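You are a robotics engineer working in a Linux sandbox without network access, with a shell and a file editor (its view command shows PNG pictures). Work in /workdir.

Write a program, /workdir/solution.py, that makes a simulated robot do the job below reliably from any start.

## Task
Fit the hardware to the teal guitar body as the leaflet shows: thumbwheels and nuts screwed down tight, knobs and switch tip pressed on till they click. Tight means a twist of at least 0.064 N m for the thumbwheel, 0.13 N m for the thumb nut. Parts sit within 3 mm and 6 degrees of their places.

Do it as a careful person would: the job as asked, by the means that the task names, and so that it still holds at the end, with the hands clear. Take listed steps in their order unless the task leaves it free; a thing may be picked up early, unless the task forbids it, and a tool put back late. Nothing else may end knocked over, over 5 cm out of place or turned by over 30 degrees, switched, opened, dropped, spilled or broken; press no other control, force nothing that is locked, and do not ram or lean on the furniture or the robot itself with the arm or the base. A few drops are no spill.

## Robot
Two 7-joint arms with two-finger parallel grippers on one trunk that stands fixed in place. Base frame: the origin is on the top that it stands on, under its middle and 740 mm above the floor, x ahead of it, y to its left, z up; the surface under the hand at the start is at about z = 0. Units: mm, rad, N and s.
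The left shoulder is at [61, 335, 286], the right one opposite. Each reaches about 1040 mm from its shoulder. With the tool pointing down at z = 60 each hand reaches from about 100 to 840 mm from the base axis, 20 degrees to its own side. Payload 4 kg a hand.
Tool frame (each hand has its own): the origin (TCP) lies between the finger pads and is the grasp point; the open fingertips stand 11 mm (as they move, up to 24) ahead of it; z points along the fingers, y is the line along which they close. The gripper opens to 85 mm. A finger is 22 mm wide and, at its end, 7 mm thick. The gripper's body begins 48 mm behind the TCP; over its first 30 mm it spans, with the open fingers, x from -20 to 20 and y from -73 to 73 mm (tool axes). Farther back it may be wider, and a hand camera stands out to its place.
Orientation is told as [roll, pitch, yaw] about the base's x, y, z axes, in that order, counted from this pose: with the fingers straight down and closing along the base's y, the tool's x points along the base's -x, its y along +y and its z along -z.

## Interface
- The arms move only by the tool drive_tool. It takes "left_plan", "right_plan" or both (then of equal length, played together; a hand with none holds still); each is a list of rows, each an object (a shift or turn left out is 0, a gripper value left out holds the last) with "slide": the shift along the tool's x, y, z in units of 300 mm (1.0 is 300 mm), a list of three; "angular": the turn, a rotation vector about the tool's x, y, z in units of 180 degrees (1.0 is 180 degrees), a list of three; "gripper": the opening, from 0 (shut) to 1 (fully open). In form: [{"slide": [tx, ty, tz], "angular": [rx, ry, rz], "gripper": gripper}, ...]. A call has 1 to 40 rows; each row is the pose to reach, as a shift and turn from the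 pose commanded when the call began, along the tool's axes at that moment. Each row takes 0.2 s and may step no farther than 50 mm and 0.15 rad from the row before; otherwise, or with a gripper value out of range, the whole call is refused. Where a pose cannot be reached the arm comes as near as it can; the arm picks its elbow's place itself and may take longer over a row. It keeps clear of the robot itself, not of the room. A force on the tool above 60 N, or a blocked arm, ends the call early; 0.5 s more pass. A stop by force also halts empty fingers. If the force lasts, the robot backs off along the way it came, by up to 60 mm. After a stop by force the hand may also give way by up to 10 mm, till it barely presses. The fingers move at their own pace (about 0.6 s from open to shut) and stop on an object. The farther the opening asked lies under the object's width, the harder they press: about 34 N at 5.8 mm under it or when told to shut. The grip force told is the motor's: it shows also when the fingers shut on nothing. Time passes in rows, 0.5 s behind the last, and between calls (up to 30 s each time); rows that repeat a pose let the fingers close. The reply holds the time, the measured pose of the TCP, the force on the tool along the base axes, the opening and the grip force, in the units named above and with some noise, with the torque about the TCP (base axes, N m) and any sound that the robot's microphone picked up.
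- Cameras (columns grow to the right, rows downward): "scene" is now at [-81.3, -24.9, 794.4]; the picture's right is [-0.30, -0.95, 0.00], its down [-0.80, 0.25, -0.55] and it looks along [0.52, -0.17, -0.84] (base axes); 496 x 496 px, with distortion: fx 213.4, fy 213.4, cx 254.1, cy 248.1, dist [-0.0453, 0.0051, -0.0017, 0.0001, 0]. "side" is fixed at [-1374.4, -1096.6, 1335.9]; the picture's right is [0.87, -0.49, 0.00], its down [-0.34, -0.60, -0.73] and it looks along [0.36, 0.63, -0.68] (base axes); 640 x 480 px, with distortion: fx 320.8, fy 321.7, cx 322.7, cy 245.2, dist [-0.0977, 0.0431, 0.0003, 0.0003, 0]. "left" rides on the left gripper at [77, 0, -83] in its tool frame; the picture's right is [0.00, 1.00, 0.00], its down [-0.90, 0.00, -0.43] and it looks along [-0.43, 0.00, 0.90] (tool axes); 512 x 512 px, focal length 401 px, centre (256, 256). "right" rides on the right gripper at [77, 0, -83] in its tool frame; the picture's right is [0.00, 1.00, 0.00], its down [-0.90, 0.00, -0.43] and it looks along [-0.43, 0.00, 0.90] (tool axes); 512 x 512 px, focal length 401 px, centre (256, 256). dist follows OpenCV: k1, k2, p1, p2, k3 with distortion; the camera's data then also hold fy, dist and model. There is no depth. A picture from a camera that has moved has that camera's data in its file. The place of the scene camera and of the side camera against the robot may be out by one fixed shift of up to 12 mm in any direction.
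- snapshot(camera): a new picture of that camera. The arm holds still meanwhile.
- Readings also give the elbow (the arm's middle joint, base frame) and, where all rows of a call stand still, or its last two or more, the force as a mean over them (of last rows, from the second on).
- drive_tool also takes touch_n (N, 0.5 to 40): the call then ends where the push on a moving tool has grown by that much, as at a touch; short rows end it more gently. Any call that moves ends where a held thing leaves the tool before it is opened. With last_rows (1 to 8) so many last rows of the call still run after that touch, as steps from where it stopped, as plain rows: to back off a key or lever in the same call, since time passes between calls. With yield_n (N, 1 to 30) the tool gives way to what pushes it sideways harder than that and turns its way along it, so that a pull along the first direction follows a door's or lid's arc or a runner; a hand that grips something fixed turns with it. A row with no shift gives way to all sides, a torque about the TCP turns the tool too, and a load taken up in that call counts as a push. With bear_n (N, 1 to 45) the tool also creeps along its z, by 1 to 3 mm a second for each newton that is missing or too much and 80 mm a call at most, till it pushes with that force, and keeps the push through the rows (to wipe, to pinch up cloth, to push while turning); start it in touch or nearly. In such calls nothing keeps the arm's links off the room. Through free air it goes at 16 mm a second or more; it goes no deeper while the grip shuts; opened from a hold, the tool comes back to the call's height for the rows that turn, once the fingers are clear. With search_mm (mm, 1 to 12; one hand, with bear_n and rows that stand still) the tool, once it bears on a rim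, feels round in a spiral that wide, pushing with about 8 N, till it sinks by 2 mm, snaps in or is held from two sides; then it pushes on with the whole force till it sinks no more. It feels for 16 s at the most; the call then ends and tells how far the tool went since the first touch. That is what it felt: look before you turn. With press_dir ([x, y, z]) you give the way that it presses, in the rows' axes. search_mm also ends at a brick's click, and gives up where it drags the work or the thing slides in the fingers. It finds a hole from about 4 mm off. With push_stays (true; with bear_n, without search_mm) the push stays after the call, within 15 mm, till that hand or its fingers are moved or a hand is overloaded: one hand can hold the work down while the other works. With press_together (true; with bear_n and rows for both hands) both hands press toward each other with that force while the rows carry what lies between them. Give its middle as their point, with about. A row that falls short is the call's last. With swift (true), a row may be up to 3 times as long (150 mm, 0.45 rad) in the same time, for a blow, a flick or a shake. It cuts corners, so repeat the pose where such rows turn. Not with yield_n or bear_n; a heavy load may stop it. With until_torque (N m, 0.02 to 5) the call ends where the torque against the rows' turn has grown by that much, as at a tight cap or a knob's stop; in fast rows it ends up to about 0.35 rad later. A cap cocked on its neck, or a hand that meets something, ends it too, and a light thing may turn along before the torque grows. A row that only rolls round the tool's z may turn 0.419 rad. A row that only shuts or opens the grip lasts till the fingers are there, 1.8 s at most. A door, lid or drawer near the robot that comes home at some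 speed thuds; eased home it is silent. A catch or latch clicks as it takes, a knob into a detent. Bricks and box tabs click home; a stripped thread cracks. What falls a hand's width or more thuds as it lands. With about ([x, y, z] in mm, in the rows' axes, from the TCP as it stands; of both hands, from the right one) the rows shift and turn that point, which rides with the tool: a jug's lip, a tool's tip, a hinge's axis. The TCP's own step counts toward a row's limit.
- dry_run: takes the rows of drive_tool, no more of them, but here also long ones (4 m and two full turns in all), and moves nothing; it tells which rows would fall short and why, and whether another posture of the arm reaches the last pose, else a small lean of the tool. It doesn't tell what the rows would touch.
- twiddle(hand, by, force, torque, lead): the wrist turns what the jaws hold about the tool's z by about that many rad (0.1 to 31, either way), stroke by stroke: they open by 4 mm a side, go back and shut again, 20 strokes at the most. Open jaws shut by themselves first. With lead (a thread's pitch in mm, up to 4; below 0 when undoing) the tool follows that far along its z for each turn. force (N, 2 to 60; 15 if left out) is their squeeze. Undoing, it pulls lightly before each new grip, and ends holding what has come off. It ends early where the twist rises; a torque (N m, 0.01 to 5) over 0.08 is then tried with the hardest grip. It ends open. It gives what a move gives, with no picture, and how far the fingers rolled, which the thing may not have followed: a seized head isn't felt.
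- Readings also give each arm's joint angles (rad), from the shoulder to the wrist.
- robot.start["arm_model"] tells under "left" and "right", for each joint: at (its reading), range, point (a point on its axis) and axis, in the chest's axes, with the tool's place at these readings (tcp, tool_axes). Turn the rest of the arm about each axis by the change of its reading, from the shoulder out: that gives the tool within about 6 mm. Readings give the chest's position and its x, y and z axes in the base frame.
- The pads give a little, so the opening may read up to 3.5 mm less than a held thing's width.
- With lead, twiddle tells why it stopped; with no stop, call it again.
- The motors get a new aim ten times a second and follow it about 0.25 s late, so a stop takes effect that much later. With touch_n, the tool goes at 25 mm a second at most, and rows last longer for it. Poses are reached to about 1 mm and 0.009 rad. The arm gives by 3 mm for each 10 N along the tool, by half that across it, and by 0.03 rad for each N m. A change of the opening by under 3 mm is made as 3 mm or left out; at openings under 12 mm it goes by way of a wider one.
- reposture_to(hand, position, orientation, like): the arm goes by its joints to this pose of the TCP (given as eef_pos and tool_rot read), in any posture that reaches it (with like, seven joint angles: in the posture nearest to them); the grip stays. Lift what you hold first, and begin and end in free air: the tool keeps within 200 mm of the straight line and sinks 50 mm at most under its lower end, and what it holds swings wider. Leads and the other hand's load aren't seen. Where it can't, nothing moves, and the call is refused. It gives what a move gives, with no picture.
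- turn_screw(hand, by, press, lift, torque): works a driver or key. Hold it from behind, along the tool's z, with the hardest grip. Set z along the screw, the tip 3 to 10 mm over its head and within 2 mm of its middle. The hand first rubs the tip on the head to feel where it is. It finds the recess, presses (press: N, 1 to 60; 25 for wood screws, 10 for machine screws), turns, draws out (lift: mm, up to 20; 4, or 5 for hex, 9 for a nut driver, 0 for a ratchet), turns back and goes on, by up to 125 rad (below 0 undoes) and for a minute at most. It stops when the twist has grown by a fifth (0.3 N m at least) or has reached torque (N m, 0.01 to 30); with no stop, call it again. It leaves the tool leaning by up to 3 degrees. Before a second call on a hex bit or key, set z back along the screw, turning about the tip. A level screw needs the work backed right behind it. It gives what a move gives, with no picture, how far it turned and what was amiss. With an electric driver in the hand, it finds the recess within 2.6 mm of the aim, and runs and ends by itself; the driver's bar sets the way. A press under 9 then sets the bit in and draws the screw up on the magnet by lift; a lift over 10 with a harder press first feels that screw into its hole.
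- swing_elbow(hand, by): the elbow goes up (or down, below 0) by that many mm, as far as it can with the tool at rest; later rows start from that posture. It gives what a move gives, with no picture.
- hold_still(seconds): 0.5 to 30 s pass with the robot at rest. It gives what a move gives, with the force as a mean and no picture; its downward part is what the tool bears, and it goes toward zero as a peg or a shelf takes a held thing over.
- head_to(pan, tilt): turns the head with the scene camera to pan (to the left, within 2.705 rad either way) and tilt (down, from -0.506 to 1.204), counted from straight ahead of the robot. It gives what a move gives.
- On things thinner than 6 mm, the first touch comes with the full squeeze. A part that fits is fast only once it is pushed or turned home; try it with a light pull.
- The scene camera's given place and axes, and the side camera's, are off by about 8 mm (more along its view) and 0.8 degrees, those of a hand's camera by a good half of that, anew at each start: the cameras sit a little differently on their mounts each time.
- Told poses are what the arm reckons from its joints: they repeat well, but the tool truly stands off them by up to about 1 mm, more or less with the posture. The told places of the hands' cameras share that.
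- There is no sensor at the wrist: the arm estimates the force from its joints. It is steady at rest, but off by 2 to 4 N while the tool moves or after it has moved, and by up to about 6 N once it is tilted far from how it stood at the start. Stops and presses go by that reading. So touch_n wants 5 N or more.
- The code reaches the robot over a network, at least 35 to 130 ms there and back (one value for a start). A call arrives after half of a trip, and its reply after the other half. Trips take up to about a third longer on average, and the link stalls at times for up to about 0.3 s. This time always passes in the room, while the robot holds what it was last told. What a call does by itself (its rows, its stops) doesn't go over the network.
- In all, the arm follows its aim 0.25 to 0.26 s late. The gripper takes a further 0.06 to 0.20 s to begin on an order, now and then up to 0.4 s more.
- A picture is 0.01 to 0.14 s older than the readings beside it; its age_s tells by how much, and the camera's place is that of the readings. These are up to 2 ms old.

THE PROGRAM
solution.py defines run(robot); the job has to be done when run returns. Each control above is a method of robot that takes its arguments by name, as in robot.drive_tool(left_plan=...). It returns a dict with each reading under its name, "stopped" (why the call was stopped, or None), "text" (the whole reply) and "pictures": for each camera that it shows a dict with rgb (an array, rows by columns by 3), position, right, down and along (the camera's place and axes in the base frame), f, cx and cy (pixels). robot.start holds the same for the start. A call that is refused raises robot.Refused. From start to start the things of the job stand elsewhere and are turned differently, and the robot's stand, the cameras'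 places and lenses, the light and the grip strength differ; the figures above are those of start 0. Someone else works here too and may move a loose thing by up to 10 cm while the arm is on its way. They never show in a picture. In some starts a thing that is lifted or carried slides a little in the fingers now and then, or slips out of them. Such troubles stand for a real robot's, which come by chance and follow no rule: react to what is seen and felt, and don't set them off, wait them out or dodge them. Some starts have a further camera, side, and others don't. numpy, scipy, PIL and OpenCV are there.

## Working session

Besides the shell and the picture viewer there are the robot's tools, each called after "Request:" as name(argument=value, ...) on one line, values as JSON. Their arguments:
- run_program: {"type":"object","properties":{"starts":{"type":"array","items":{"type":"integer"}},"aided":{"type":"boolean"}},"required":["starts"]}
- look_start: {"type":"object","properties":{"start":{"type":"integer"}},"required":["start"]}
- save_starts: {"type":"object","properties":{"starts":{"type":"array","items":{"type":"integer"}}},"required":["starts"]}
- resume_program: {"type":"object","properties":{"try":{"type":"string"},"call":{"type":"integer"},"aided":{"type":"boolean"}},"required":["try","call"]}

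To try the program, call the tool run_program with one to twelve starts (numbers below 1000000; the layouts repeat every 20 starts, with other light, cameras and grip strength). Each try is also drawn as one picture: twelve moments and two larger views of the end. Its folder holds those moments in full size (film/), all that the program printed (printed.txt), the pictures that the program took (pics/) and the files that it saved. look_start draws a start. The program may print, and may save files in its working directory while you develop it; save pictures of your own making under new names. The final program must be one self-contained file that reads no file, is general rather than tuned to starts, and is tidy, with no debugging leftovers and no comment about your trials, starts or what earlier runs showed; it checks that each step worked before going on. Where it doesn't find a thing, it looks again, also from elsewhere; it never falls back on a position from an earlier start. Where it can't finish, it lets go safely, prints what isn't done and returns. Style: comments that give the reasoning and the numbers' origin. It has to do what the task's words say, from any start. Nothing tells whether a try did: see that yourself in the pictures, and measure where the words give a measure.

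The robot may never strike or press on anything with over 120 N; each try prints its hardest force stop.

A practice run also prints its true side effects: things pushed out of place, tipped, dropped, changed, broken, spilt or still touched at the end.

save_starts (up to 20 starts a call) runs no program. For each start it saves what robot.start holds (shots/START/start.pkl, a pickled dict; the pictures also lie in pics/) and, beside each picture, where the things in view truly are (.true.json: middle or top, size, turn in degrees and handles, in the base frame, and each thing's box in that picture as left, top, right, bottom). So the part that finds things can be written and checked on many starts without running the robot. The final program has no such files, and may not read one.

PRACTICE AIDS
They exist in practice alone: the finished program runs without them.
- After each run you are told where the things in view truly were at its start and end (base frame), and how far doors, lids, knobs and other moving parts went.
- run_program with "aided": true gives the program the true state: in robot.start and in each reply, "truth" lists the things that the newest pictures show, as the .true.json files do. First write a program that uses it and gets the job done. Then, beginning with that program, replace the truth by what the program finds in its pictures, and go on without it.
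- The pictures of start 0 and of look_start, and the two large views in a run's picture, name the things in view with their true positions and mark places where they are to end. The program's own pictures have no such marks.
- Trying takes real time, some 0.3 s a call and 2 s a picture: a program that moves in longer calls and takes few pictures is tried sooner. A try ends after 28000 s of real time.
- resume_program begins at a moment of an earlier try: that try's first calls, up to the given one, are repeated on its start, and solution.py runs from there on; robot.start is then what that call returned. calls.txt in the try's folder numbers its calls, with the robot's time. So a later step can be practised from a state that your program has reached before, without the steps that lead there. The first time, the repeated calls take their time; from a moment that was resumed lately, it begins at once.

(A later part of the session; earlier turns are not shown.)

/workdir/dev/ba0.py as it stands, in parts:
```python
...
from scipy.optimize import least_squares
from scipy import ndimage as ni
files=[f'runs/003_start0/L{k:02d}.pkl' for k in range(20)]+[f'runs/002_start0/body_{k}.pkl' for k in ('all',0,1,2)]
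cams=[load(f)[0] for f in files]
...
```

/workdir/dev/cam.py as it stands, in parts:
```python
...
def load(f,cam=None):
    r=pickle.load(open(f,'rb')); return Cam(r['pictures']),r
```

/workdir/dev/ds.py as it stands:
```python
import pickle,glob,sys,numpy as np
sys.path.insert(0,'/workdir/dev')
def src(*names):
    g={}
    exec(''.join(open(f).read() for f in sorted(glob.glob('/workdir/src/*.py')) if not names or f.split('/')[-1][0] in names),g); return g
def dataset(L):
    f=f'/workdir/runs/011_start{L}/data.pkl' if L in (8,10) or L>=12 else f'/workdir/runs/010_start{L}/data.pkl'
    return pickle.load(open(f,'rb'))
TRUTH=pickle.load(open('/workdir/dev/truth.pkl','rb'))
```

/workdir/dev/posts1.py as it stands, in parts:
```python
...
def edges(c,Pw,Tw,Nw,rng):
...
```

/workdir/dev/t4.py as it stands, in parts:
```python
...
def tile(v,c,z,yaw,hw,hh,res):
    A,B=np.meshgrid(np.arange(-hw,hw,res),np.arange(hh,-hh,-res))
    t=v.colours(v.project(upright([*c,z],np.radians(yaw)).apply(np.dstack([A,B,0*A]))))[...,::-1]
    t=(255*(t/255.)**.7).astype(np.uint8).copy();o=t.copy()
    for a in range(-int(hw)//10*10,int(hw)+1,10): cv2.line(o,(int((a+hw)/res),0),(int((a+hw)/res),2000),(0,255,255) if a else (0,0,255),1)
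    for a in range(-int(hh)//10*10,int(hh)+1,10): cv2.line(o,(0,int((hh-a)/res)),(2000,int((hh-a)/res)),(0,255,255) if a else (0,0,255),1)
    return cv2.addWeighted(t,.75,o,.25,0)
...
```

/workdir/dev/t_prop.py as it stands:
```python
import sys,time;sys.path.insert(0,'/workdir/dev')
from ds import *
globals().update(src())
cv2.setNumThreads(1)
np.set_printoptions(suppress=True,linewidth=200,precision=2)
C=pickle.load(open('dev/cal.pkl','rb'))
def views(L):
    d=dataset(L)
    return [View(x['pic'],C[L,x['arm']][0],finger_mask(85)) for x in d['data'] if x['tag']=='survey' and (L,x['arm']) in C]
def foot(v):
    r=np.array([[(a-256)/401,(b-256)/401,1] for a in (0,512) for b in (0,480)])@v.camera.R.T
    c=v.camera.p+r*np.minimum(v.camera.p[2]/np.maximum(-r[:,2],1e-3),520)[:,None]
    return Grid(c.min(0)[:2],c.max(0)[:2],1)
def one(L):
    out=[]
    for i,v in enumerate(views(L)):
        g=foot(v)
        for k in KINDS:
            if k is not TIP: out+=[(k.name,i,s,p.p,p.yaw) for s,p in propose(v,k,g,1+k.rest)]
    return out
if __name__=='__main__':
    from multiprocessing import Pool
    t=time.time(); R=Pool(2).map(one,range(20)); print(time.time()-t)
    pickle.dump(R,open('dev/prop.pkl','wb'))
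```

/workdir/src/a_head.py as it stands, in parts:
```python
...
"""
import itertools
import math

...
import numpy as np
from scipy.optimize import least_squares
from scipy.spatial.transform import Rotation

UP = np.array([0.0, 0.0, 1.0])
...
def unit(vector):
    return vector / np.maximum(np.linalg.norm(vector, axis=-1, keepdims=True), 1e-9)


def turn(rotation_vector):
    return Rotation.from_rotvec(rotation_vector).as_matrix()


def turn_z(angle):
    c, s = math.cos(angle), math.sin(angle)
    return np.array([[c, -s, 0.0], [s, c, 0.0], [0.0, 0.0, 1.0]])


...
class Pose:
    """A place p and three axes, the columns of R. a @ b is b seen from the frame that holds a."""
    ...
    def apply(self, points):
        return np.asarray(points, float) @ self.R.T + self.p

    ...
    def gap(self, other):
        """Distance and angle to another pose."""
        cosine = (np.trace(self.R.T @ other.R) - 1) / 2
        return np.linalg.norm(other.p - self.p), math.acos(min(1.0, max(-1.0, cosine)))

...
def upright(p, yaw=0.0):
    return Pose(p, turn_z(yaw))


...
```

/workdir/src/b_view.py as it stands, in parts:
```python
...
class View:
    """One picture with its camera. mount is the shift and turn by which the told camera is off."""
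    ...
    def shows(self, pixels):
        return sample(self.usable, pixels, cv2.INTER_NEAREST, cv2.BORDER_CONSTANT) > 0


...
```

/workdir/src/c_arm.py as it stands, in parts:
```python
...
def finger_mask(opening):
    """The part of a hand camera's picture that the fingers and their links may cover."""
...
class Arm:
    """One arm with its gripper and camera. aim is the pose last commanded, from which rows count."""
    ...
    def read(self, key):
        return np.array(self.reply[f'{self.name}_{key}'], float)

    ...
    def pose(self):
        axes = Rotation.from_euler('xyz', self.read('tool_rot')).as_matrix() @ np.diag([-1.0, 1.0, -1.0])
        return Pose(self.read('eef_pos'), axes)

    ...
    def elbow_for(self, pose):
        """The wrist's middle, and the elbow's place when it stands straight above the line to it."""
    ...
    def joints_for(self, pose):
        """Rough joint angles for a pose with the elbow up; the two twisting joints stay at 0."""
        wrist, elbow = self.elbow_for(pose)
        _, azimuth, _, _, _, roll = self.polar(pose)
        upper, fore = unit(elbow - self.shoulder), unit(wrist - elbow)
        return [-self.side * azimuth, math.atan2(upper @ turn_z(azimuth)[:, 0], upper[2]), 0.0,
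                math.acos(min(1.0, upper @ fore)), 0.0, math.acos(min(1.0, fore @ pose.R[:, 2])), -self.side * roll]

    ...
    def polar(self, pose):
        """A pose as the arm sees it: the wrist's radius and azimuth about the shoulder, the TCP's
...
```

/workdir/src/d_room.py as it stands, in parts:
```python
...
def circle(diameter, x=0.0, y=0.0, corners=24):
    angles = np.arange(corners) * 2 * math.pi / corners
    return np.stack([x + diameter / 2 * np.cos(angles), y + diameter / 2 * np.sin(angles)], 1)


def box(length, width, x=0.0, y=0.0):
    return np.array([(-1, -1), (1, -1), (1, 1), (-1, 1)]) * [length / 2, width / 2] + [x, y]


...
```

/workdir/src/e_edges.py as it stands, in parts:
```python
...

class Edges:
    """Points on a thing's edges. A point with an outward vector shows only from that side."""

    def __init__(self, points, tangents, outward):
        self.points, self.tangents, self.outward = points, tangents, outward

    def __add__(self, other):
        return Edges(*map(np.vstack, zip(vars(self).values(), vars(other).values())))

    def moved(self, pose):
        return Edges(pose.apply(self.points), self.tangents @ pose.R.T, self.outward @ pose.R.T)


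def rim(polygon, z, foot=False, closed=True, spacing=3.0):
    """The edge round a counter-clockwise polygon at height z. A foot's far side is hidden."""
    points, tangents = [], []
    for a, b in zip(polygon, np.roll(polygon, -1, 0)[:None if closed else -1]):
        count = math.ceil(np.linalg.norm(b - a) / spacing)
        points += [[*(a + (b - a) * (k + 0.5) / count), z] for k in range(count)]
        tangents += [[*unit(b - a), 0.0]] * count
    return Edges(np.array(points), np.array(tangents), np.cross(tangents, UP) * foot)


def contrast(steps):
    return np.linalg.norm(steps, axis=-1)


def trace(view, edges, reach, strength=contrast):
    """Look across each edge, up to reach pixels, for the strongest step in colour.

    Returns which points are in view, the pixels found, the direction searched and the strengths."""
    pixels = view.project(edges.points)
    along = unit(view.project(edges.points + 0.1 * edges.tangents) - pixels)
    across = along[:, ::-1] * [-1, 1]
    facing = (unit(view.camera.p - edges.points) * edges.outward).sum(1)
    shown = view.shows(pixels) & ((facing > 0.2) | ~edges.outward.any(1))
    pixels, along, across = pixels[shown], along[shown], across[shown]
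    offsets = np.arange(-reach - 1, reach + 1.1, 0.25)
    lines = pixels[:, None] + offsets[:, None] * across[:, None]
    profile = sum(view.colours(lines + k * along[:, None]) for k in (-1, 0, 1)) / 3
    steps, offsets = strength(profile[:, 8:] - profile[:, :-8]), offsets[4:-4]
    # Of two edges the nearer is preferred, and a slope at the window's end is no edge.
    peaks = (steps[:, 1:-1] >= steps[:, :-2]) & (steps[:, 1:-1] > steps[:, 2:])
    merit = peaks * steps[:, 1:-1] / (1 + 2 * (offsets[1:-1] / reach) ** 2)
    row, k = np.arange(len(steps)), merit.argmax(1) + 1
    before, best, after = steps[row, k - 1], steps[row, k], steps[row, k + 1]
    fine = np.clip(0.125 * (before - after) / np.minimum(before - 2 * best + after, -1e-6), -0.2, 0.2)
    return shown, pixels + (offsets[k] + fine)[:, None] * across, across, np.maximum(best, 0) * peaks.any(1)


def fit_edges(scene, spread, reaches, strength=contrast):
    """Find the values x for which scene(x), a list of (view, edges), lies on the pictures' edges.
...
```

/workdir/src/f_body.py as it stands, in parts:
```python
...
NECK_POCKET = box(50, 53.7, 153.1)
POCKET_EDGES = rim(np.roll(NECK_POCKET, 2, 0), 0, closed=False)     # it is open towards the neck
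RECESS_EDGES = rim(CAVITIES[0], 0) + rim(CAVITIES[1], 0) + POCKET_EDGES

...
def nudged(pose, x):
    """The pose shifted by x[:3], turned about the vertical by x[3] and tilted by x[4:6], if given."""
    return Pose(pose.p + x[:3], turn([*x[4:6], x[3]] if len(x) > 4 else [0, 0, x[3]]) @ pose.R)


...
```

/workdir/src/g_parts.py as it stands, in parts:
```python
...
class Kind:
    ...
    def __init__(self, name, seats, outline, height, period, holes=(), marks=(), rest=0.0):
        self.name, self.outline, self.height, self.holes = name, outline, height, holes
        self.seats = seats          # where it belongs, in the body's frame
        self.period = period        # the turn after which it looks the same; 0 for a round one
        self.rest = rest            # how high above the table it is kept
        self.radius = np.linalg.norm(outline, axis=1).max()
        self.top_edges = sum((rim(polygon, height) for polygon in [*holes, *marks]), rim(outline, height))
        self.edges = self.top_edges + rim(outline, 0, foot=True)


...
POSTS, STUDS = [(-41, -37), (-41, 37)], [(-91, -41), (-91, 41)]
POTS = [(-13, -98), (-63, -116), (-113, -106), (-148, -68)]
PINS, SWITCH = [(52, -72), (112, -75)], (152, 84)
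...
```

View /workdir/dev/v/c.png

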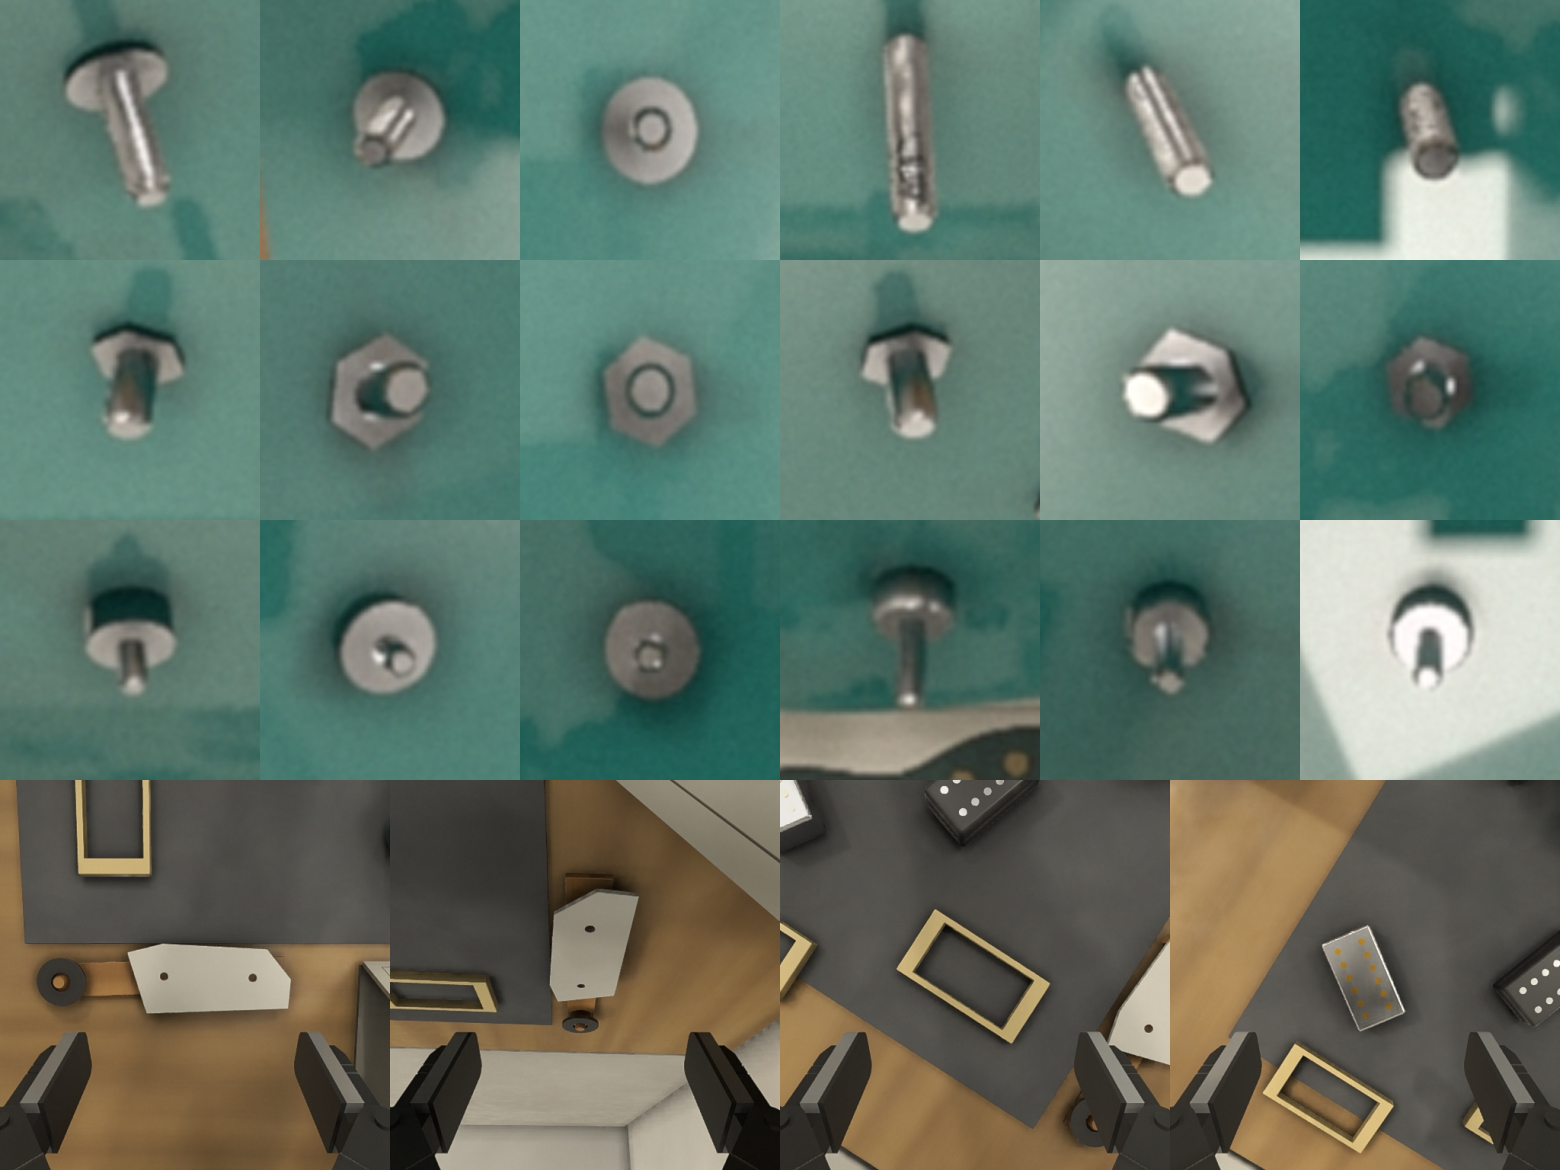

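```bash
cd /workdir && python3 - <<'E'
s=open('src/e_edges.py').read()
a=s.index('class Edges'); b=s.index('def contrast')
s=s[:a]+'''class Edges:
    """Points on a thing's edges, each with the edge's direction and the normals of its two faces.

    A smooth edge, as between the facets of a cylinder, shows only where it is the silhouette."""

    def __init__(self, points, tangents, faces, smooth):
        self.points, self.tangents, self.faces, self.smooth = points, tangents, faces, smooth

    def __add__(self, other):
        return Edges(*map(np.concatenate, zip(vars(self).values(), vars(other).values())))

    def __getitem__(self, chosen):
        return Edges(*(values[chosen] for values in vars(self).values()))

    def moved(self, pose):
        return Edges(pose.apply(self.points), self.tangents @ pose.R.T, self.faces @ pose.R.T, self.smooth)

    def seen_from(self, eye):
        facing = (unit(eye - self.points)[:, None] * self.faces).sum(-1)
        return np.where(self.smooth, facing.prod(1) < 0, facing.max(1) > 0.2)


def join(edges):
    return functools.reduce(Edges.__add__, edges)


def edge(start, end, faces, smooth=False):
    count = math.ceil(np.linalg.norm(end - start) / 3)
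    points = start + np.outer((np.arange(count) + 0.5) / count, end - start)
    return Edges(points, np.tile(unit(end - start), (count, 1)), np.tile(faces, (count, 1, 1)), np.full(count, smooth))


def lifted(polygon, z):
    return np.column_stack([polygon, np.full(len(polygon), float(z))])


def rim(polygon, z, face=UP, walled=False):
    """The edge round a counter-clockwise polygon on a level face; walled if the face ends there."""
    corners = lifted(polygon, z)
    return join(edge(a, b, [face, np.cross(unit(b - a), UP) if walled else face])
                for a, b in zip(corners, np.roll(corners, -1, 0)))


def solid(polygon, low, high):
    corners = lifted(polygon, low)
    walls = np.cross(unit(np.roll(corners, -1, 0) - corners), UP)
    uprights = [edge(corner, corner + (high - low) * UP, faces, len(polygon) > 8)
                for corner, faces in zip(corners, zip(walls, np.roll(walls, 1, 0)))]
    return join([rim(polygon, high, UP, True), rim(polygon, low, -UP, True), *uprights])


'''+s[b:]
s=s.replace('''    facing = (unit(view.camera.p - edges.points) * edges.outward).sum(1)
    shown = view.shows(pixels) & ((facing > 0.2) | ~edges.outward.any(1))
''','''    shown = view.shows(pixels) & edges.seen_from(view.camera.p)
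''')
open('src/e_edges.py','w').write(s)
s=open('src/a_head.py').read().replace('import itertools\n','import functools\nimport itertools\n').replace('from scipy.optimize import least_squares\n','from scipy import ndimage\n')
open('src/a_head.py','w').write(s)
s=open('src/d_room.py').read()
s=s.replace('''    angles = np.arange(corners) * 2 * math.pi / corners
    return np.stack([x + diameter / 2 * np.cos(angles), y + diameter / 2 * np.sin(angles)], 1)''','''    """The polygon whose sides touch the circle."""
    angles, radius = np.arange(corners) * 2 * math.pi / corners, diameter / 2 / math.cos(math.pi / corners)
    return np.stack([x + radius * np.cos(angles), y + radius * np.sin(angles)], 1)''')
open('src/d_room.py','w').write(s)
s=open('src/f_body.py').read()
s=s.replace('''POCKET_EDGES = rim(np.roll(NECK_POCKET, 2, 0), 0, closed=False)     # it is open towards the neck
''','''POCKET_EDGES = rim(NECK_POCKET, 0)[rim(NECK_POCKET, 0).points[:, 0] < 175]     # it is open towards the neck
''')
open('src/f_body.py','w').write(s)
s=open('src/g_parts.py').read()
s=s.replace('''        self.top_edges = sum((rim(polygon, height) for polygon in [*holes, *marks]), rim(outline, height))
        self.edges = self.top_edges + rim(outline, 0, foot=True)
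''','''        self.top_edges = join(rim(polygon, height) for polygon in [outline, *holes, *marks])
        self.edges = join([solid(outline, 0, height), *(rim(polygon, height) for polygon in [*holes, *marks])])
''')
open('src/g_parts.py','w').write(s)
E
cat > dev/t9.py <<'E'
from t_prop import *
F={}
def rs(d,at): return circle(d,*at,corners=16)
for i,at in enumerate(POSTS): F['post%d'%i]=lambda x,at=at:(solid(rs(5,at),2,20),solid(rs(12.4,at),0,2))
for i,at in enumerate(STUDS): F['stud%d'%i]=lambda x,at=at:(solid(rs(6,at),0,30),)
for i,at in enumerate(POTS): F['pot%d'%i]=lambda x,at=at:(solid(rs(6,at),2,13.5),)
for i,at in enumerate(PINS): F['pin%d'%i]=lambda x,at=at:(solid(rs(4,at),6,13.5),solid(rs(12.5,at),0,6))
F['switch']=lambda x:(solid(rs(4,SWITCH),6,21),solid(rs(12,SWITCH),0,5.5))
AT=dict(zip(F,POSTS+STUDS+POTS+PINS+[SWITCH]))
res={}
sets=[]
m=np.load('dev/ba0.npy')
sets.append((upright(m[6:9],m[9]),[View(pickle.load(open(f'runs/003_start0/L{k:02d}.pkl','rb'))['pictures'],m[:6],finger_mask(85)) for k in range(20)]))
for (L,a),(m,p,y) in C.items():
    if L!=5: sets.append((upright(p,y),[View(x['pic'],m,finger_mask(85)) for x in dataset(L)['data'] if x['tag']=='calib' and x['arm']==a]))
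for b,V in sets:
    for n,f in F.items():
        E=f(0); c=np.array([*AT[n],0.])
        def scene(x):
            o=[]
            for j,e in enumerate(E):
                P=e.points-c; z0,z1=P[:,2].min(),P[:,2].max(); r=np.hypot(P[:,0],P[:,1]).mean()
                P=P*[1+x[2+2*j]/r/2,1+x[2+2*j]/r/2,1]; P[:,2]+=(P[:,2]-z0)/(z1-z0)*x[3+2*j]
                o.append(Edges(P+c+[x[0],x[1],0],e.tangents,e.faces,e.smooth))
            o=join(o).moved(b); return [(v,o) for v in V]
        x,sh,fo=fit_edges(scene,[1,1]+[.5,1.5]*len(E),(4,3,2,2))
        if (sh>10).sum()>=3: res.setdefault(n,[]).append(np.r_[x,fo.sum()/sh.sum()])
for n,r in res.items(): r=np.array(r); print(n,len(r),np.median(r,0),'sd',r.std(0)[:4],'first',r[0])
E
python3 dev/t9.py
```

```text
post0 28 [ 0.11 -0.03 -0.75 -0.77 -0.4   0.07  0.82] sd [0.09 0.06 0.46 0.5 ] first [-0.01  0.01 -0.53 -0.73 -0.35  0.15  0.77]
post1 32 [ 0.07 -0.06 -0.7  -0.99 -0.41  0.14  0.83] sd [0.07 0.06 0.47 0.47] first [ 0.05  0.01 -1.64 -0.06 -0.28  0.08  0.78]
stud0 3 [ 0.34 -0.09 -0.88 -0.13  0.75] sd [0.16 0.13 0.2  0.72] first [ 0.34 -0.09 -0.77 -0.32  0.74]
stud1 4 [ 0.14 -0.2  -1.1  -0.21  0.77] sd [0.18 0.07 0.55 0.91] first [ 0.3  -0.13 -1.77  0.18  0.74]
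pot0 13 [ 0.18  0.2  -1.1  -0.46  0.79] sd [0.12 0.21 0.31 0.45] first [ 0.04  0.04 -1.48 -0.47  0.73]
pot1 1 [ 0.11  0.01 -1.33 -0.44  0.75] sd [0. 0. 0. 0.] first [ 0.11  0.01 -1.33 -0.44  0.75]
pot2 1 [ 0.22 -0.26 -0.73 -0.75  0.72] sd [0. 0. 0. 0.] first [ 0.22 -0.26 -0.73 -0.75  0.72]
pot3 1 [-0.22 -0.26 -1.07 -0.78  0.75] sd [0. 0. 0. 0.] first [-0.22 -0.26 -1.07 -0.78  0.75]
pin0 33 [-0.01 -0.   -0.7  -0.32 -0.33 -0.02  0.85] sd [0.05 0.08 0.27 0.36] first [-0.08  0.07 -0.75 -0.54 -0.39  0.01  0.82]
pin1 33 [ 0.01  0.03 -0.83 -0.37 -0.4   0.01  0.86] sd [0.06 0.09 0.28 0.4 ] first [-0.14  0.12 -0.69 -0.61 -0.38  0.12  0.81]
switch 32 [-0.21 -0.14 -1.16 -1.43 -1.57  0.82  0.77] sd [0.15 0.14 0.17 0.52] first [-0.1  -0.08 -1.11 -1.94 -0.73 -0.08  0.77]
```

```bash
cd /workdir && cat > dev/t10.py <<'E'
from t_prop import *
m=np.load('dev/ba1.npy')[:6]
V=[View(pickle.load(open(f'runs/008_start0/P{k}.pkl','rb'))['pictures'],m,finger_mask(85)) for k in range(8)]
def run(name,V,pose,model,spread,reaches=(10,8,6,4,3,2,2)):
    base=model(np.zeros(len(spread)))
    def scene(x): e=model(x[4:]).moved(nudged(pose,x[:4])); return [(v,e) for v in V]
    x,sh,fo=fit_edges(scene,[3,3,2,.05]+spread,reaches)
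    print(name,nudged(pose,x[:4]).p,np.degrees(pose.yaw+x[3]),x[4:],sh,fo.sum()/sh.sum()); return x[4:]
def poly(P,z,n=12):
    c=lifted(P,z);t=(np.arange(n)+.5)/n
    return join(Edges(a+np.outer(t,b-a),np.tile(unit(b-a),(n,1)),np.tile([UP,UP],(n,1,1)),np.zeros(n,bool)) for a,b in zip(c,np.roll(c,-1,0)))
for yaw in (92,-88):
  x=run('guard',V[:4],upright((540,-419,12),np.radians(yaw)),lambda x:poly(GUARD_OUTLINE+x[:12].reshape(6,2),3)+poly(circle(5.5+x[12],-30-x[13],0,12),3,2)+poly(circle(5.5+x[12],30+x[13],-3,12),3,2),[2]*12+[.5,.3],(14,12,10,8,6,4,3,2,2))
  print(GUARD_OUTLINE+x[:12].reshape(6,2))
run('sring',V[:4],upright((543,-520,12)),lambda x:poly(circle(33+x[0]),3,2)+poly(circle(13+x[1]),3,1),[1,1])
run('ring',V[2:],upright((425,-483,2),np.radians(90)),lambda x:poly(box(48+x[0],92+x[1]),8)+poly(box(39+x[2],72+x[3]),8),[1]*4)
for n,p,y in (('black',(363,-374,2),-17),('silver',(247,-450,2),56)):
  run(n,V[4:],upright(p,np.radians(y)),lambda x:poly(box(38+x[0],70+x[1]),22+x[5])+join(poly(circle(5.2+x[2],s*(9.3+x[3]),k*(10.4+x[4]),12),22,1) for s in (-1,1) for k in np.arange(6)-2.5),[1,1,.5,.5,.2,1])
m=np.load('dev/ba0.npy')[:6]
V=[View(pickle.load(open(f'runs/003_start0/L{k}.pkl','rb'))['pictures'],m,finger_mask(85)) for k in range(20,36)]
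run('bridge',V[10:],upright((140,172,0),np.radians(22)),lambda x:poly(box(14+x[0],88+x[1]),11)+join(poly(circle(5.8+x[2],0,s*(37+x[3]),12),11,1) for s in (-1,1))+join(poly(box(5+x[4],8.4+x[5],0,k*10.4),12.5+x[6],3) for k in np.arange(6)-2.5),[1,1,.5,.5,.5,.5,1],(6,4,3,2,2))
run('tail',V[:10],upright((505,156,1),np.radians(-102)),lambda x:poly(box(18+x[0],102+x[1]),12)+join(poly(circle(7+x[2],0,s*(41+x[3]),12),12,1) for s in (-1,1)),[1,1,.5,.5],(6,4,3,2,2))
for n,p,d,h,hh in (('wheel',(352,159,2),19,8,5.3),('nut',(402,160,2),19,12,6.3),('spacer',(461,319,2),16,8,6.6),('knob',(236,141,2),25,16,0),('tone',(436,221,2),25,16,0)):
    run(n,V,upright(p),lambda x:join([poly(circle(d+x[0]),h,1)]+([poly(circle(hh+x[1],corners=12),h,1)] if hh else [])),[1,1],(5,4,3,2,2))
E
python3 dev/t10.py; grep -h -B1 -A3 twiddle runs/007_start0/printed.txt | cut -c1-230 | tail -42
```

```text
guard [ 538.09 -419.89   11.82] 92.07925594744721 [ 5.73  1.3  -4.01 -6.06  0.02 -2.04  3.73 -8.41  1.4  -8.64 -0.64  3.19 -0.26 -0.  ] [120 120 120 120] 0.8205081201805162
[[-50.27   2.3 ]
 [-43.01 -25.06]
 [ 31.02 -25.04]
 [ 57.73 -24.91]
 [ 43.4   15.86]
 [-55.64  24.19]]
guard [ 541.07 -419.79   11.81] -87.9095836439889 [ 0.07  0.98 -0.91 -0.09 -1.23 -2.06  0.03 -3.44  1.05 -2.38  0.99  1.02 -0.26 -0.  ] [120 120 120 120] 0.9337133958017982
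[[-55.93   1.98]
 [-39.91 -19.09]
 [ 29.77 -25.06]
 [ 54.03 -19.94]
 [ 43.05  22.12]
 [-54.01  22.02]]
sring [ 543.25 -519.67   11.84] 0.685942024137434 [-0.2  -2.89] [72 72 72 72] 0.8341633249598807
ring [ 424.72 -483.11    2.12] 89.98443570107578 [-0.04 -0.07  0.58 -0.29] [52 68 37 96 48 10] 0.9410013899128746
black [ 362.68 -374.24    2.59] -17.08225257270378 [-0.43 -1.03 -0.28 -0.32 -0.4   2.1 ] [  0  77 192  90] 0.8827525831401584
silver [ 247.23 -450.22    1.81] 55.98470721506737 [-1.59 -1.87 -0.88 -0.3  -0.36 -0.23] [  0  35  28 192] 0.9033622410928807
bridge [139.48 171.79  -2.62] 22.033357497693483 [ 0.   -0.15  0.06  0.08  0.5   0.31 -0.84] [  0   0  21  31 144 144] 0.942324311024509
tail [504.91 155.11   1.22] -102.05722799189867 [-0.08  0.04 -0.36 -0.01] [35 32 59 52  0 72 72 72 49 70] 0.870451095382476
wheel [352.31 157.9    1.36] -8.012645418771214e-06 [ 0.25 -0.56] [36 36 36 36  0  0  0  0 14 36 36 36 36 36 36 36] 0.8983869785718254
nut [402.19 158.93   1.48] -3.365062721946461e-06 [ 0.16 -0.35] [36 36 36 36  0 36  0  0 36 36 36 36  0  0  0  0] 0.9263661776770833
spacer [460.34 317.85   1.37] 1.1404697626981942e-05 [-0.17 -0.09] [ 0  0  0  0 36 36  0  0 36 26  0  0  0  0  0  0] 0.7958857095852827
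knob [235.56 140.23   0.7 ] 4.821464964964979e-06 [-0.05  0.  ] [ 0  0  0  0  0  0  0  0  0  0 24 24 24 24 24 24] 0.8866353318409822
tone [435.11 220.37   1.06] 9.972044171405829e-05 [-1.17  0.  ] [15  3 14 24  2 24 24 13 24 24 11  0  0  0  0  0] 0.6985687909083389
--
   TRUTH [([312.0, -47.0, 57.0], 59.0, [53.0, 61.0])]
6 twiddle t 66.0 stop None ['fingers rolled: 6.283', 'strokes: 4']
    {'by': 6.28, 'lead': 1.0, 'torque': 0.1, 'force': 25}
       [311.7, -46.9, 78.0] [-0.007, -0.007, 1.473] F [-0.3, 0.8, -0.4] M [-0.17, 0.03, -0.05] w 27.6 0.0 [0.874, 0.641, -0.166, 1.794, 0.166, 0.719, 0.538]
7 hold_still t 67.1 stop None 
--
   TRUTH [([312.0, -47.0, 56.0], 62.0, [52.0, 60.0])]
8 twiddle t 99.6 stop None ['fingers rolled: 6.283', 'strokes: 4']
    {'by': 6.28, 'lead': 1.0, 'torque': 0.1, 'force': 25}
       [311.4, -47.4, 77.1] [-0.01, -0.009, 1.47] F [1.4, 0.4, -1.4] M [0.0, 0.08, -0.07] w 27.6 0.1 [0.815, 0.654, -0.26, 1.792, 0.258, 0.728, 0.454]
9 hold_still t 100.7 stop None 
--
   TRUTH [([312.0, -47.0, 55.0], 62.0, [51.0, 59.0])]
10 twiddle t 132.8 stop None ['fingers rolled: 6.283', 'strokes: 4']
    {'by': 6.28, 'lead': 1.0, 'torque': 0.1, 'force': 25}
       [311.3, -47.7, 76.4] [-0.01, -0.009, 1.472] F [0.1, 0.8, 0.0] M [-0.02, -0.01, -0.05] w 27.6 0.1 [0.785, 0.663, -0.309, 1.791, 0.304, 0.735, 0.41]
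11 hold_still t 133.9 stop None 
--
   TRUTH [([312.0, -47.0, 55.0], 62.0, [51.0, 59.0])]
12 twiddle t 166.0 stop None ['fingers rolled: 6.283', 'strokes: 4']
    {'by': 6.28, 'lead': 1.0, 'torque': 0.1, 'force': 25}
       [311.3, -47.7, 76.2] [-0.009, -0.014, 1.468] F [0.5, 0.8, -0.7] M [-0.14, -0.03, -0.1] w 27.6 0.0 [0.768, 0.67, -0.335, 1.785, 0.328, 0.747, 0.393]
13 hold_still t 167.1 stop None 
--
   TRUTH [([312.0, -47.0, 54.0], 62.0, [50.0, 58.0])]
14 twiddle t 199.0 stop None ['fingers rolled: 6.283', 'strokes: 4']
    {'by': 6.28, 'lead': 1.0, 'torque': 0.1, 'force': 25}
       [311.1, -47.7, 75.3] [-0.009, -0.017, 1.476] F [-0.6, -0.5, 0.2] M [0.18, -0.19, -0.03] w 27.6 0.2 [0.766, 0.675, -0.344, 1.782, 0.342, 0.752, 0.372]
15 hold_still t 200.1 stop None 
--
   TRUTH [([312.0, -47.0, 53.0], 62.0, [49.0, 57.0])]
16 twiddle t 239.2 stop the twist at the wrist rose to the torque asked for ['fingers rolled: 6.109', 'strokes: 5', 'stopped: the twist at the wrist rose to the torque asked for']
    {'by': 6.28, 'lead': 1.0, 'torque': 0.1, 'force': 25}
       [311.1, -48.0, 75.2] [-0.009, -0.026, 1.56] F [-0.3, -0.5, -2.2] M [0.1, -0.11, 0.05] w 27.6 0.1 [0.78, 0.677, -0.328, 1.773, 0.328, 0.764, 0.298]
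17 hold_still t 240.3 stop None 
--
   TRUTH [([312.0, -47.0, 52.0], 66.0, [48.0, 56.0])]
18 twiddle t 251.6 stop the twist at the wrist rose to the torque asked for ['fingers rolled: 0.017', 'strokes: 2', 'stopped: the twist at the wrist rose to the torque asked for']
    {'by': 6.28, 'lead': 1.0, 'torque': 0.1, 'force': 25}
       [311.0, -48.1, 75.3] [-0.01, -0.026, 1.502] F [-0.1, 0.3, 0.0] M [-0.02, -0.07, -0.07] w 27.6 0.0 [0.773, 0.679, -0.342, 1.775, 0.344, 0.764, 0.339]
19 hold_still t 252.7 stop None 
```

```bash
cd /workdir && cat > dev/t11.py <<'E'
from t_prop import *
S=pickle.load(open('shots/0/start.pkl','rb'))
class Rb: start=S
def fk(name,q):
    m=S['arm_model'][name]; J=m['joints'] if 'joints' in m else m
    T=Pose()
    for j,a in zip(J,q):
        R=turn(unit(np.array(j['axis'],float))*(a-j['at'])); p=np.array(j['point'],float); T=T@Pose(p-R@p,R)
    return Pose([0,0,285.8])@T@Pose(m['tcp'],np.array(m['tool_axes']).T)
print(S['arm_model']['left'].keys() if isinstance(S['arm_model']['left'],dict) else 'list')
for name in ('left','right'):
    a=Arm(Rb,name); print(fk(name,a.read('joint angles')).gap(a.pose))
    for q in ([.3,.5,0,1.6,0,1,.4],[.3,.5,0,1.6,.8,1,.4],[-.3,.6,0,1.9,-1.2,.7,1.4]):
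        P=fk(name,q); wrist,elbow=a.elbow_for(P); az=a.polar(P)[1]
        fore=unit(wrist-elbow); n=turn_z(az)[:,1]; inward=np.cross(n,fore)
        z=P.R[:,2]; tw=math.atan2(z@n,z@inward); hinge=unit(np.cross(fore,z))
        print(name,q,np.round(a.joints_for(P),2),'twist %.2f'%tw,'last %.2f'%math.atan2(P.R[:,0]@hinge,-P.R[:,1]@hinge))
E
python3 dev/t11.py; cat > dev/t12.py <<'E'
from t_prop import *
m=np.load('dev/ba0.npy'); b=upright(m[6:9],m[9])
V=[View(pickle.load(open(f'runs/003_start0/L{k:02d}.pkl','rb'))['pictures'],m[:6],finger_mask(85)) for k in range(20)]
for at in POTS:
  for y in (0,30):
    x,sh,fo=fit_edges(lambda x:[(v,solid(circle(11+x[0],corners=6),0,2+x[1]).moved(b@upright((*at,0),np.radians(y)+x[2]))) for v in V],[.4,.5,.1],(3,2,2))
    print(at,y,x,fo.sum()/sh.sum())
E
python3 dev/t12.py 2>&1 | tail -9
```

```text
dict_keys(['at', 'range', 'point', 'axis', 'slides', 'tcp', 'tool_axes'])
(-13, -98) 0 [-0.62  0.21  0.02] 0.65575331936777
(-13, -98) 30 [-0.09  0.19 -0.  ] 0.7927316949841889
(-63, -116) 0 [-0.15  0.06 -0.04] 0.680625666331409
(-63, -116) 30 [ 0.01  0.14 -0.01] 0.781803396012164
(-113, -106) 0 [-0.58  0.06  0.01] 0.6709936477572237
(-113, -106) 30 [-0.    0.18  0.02] 0.8019627594152143
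(-148, -68) 0 [-0.57 -0.05  0.  ] 0.6730827695665693
(-148, -68) 30 [ 0.01  0.   -0.  ] 0.8587614319246237Traceback (most recent call last):
  File "/workdir/dev/t11.py", line 12, in <module>
    a=Arm(Rb,name); print(fk(name,a.read('joint angles')).gap(a.pose))
                          ~~^^^^^^^^^^^^^^^^^^^^^^^^^^^^^
  File "/workdir/dev/t11.py", line 8, in fk
    R=turn(unit(np.array(j['axis'],float))*(a-j['at'])); p=np.array(j['point'],float); T=T@Pose(p-R@p,R)
                         ~^^^^^^^^
TypeError: string indices must be integers, not 'str'
```

```bash
cd /workdir && sed -i "s/J=m\['joints'\] if 'joints' in m else m/J=[dict(at=a,axis=x,point=p) for a,x,p in zip(m['at'],m['axis'],m['point'])]/; s/np.array(m\['tool_axes'\]).T/np.array(m['tool_axes'])/" dev/t11.py && python3 dev/t11.py; sed -i "s/np.array(m\['tool_axes'\])/np.array(m['tool_axes']).T/" dev/t11.py && python3 dev/t11.py | head -2
```

```text
dict_keys(['at', 'range', 'point', 'axis', 'slides', 'tcp', 'tool_axes'])
(np.float64(0.539629904478407), 0.0009317975062237501)
left [0.3, 0.5, 0, 1.6, 0, 1, 0.4] [0.3 0.5 0.  1.6 0.  1.  0.4] twist 0.00 last -0.40
left [0.3, 0.5, 0, 1.6, 0.8, 1, 0.4] [0.3  0.5  0.   1.6  0.   1.   0.83] twist 0.80 last -0.40
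left [-0.3, 0.6, 0, 1.9, -1.2, 0.7, 1.4] [-0.3   0.6   0.    1.9   0.    0.7   0.41] twist -1.20 last -1.40
(np.float64(0.6648541371858234), 0.004558557760425203)
right [0.3, 0.5, 0, 1.6, 0, 1, 0.4] [0.3  0.5  0.   1.6  0.   0.99 0.4 ] twist 0.00 last 0.40
right [0.3, 0.5, 0, 1.6, 0.8, 1, 0.4] [0.3  0.5  0.   1.6  0.   1.   0.83] twist -0.80 last 0.40
right [-0.3, 0.6, 0, 1.9, -1.2, 0.7, 1.4] [-0.3   0.6   0.    1.9   0.    0.7   0.41] twist 1.21 last 1.41
dict_keys(['at', 'range', 'point', 'axis', 'slides', 'tcp', 'tool_axes'])
(np.float64(0.539629904478407), 0.0005028686123078903)
```

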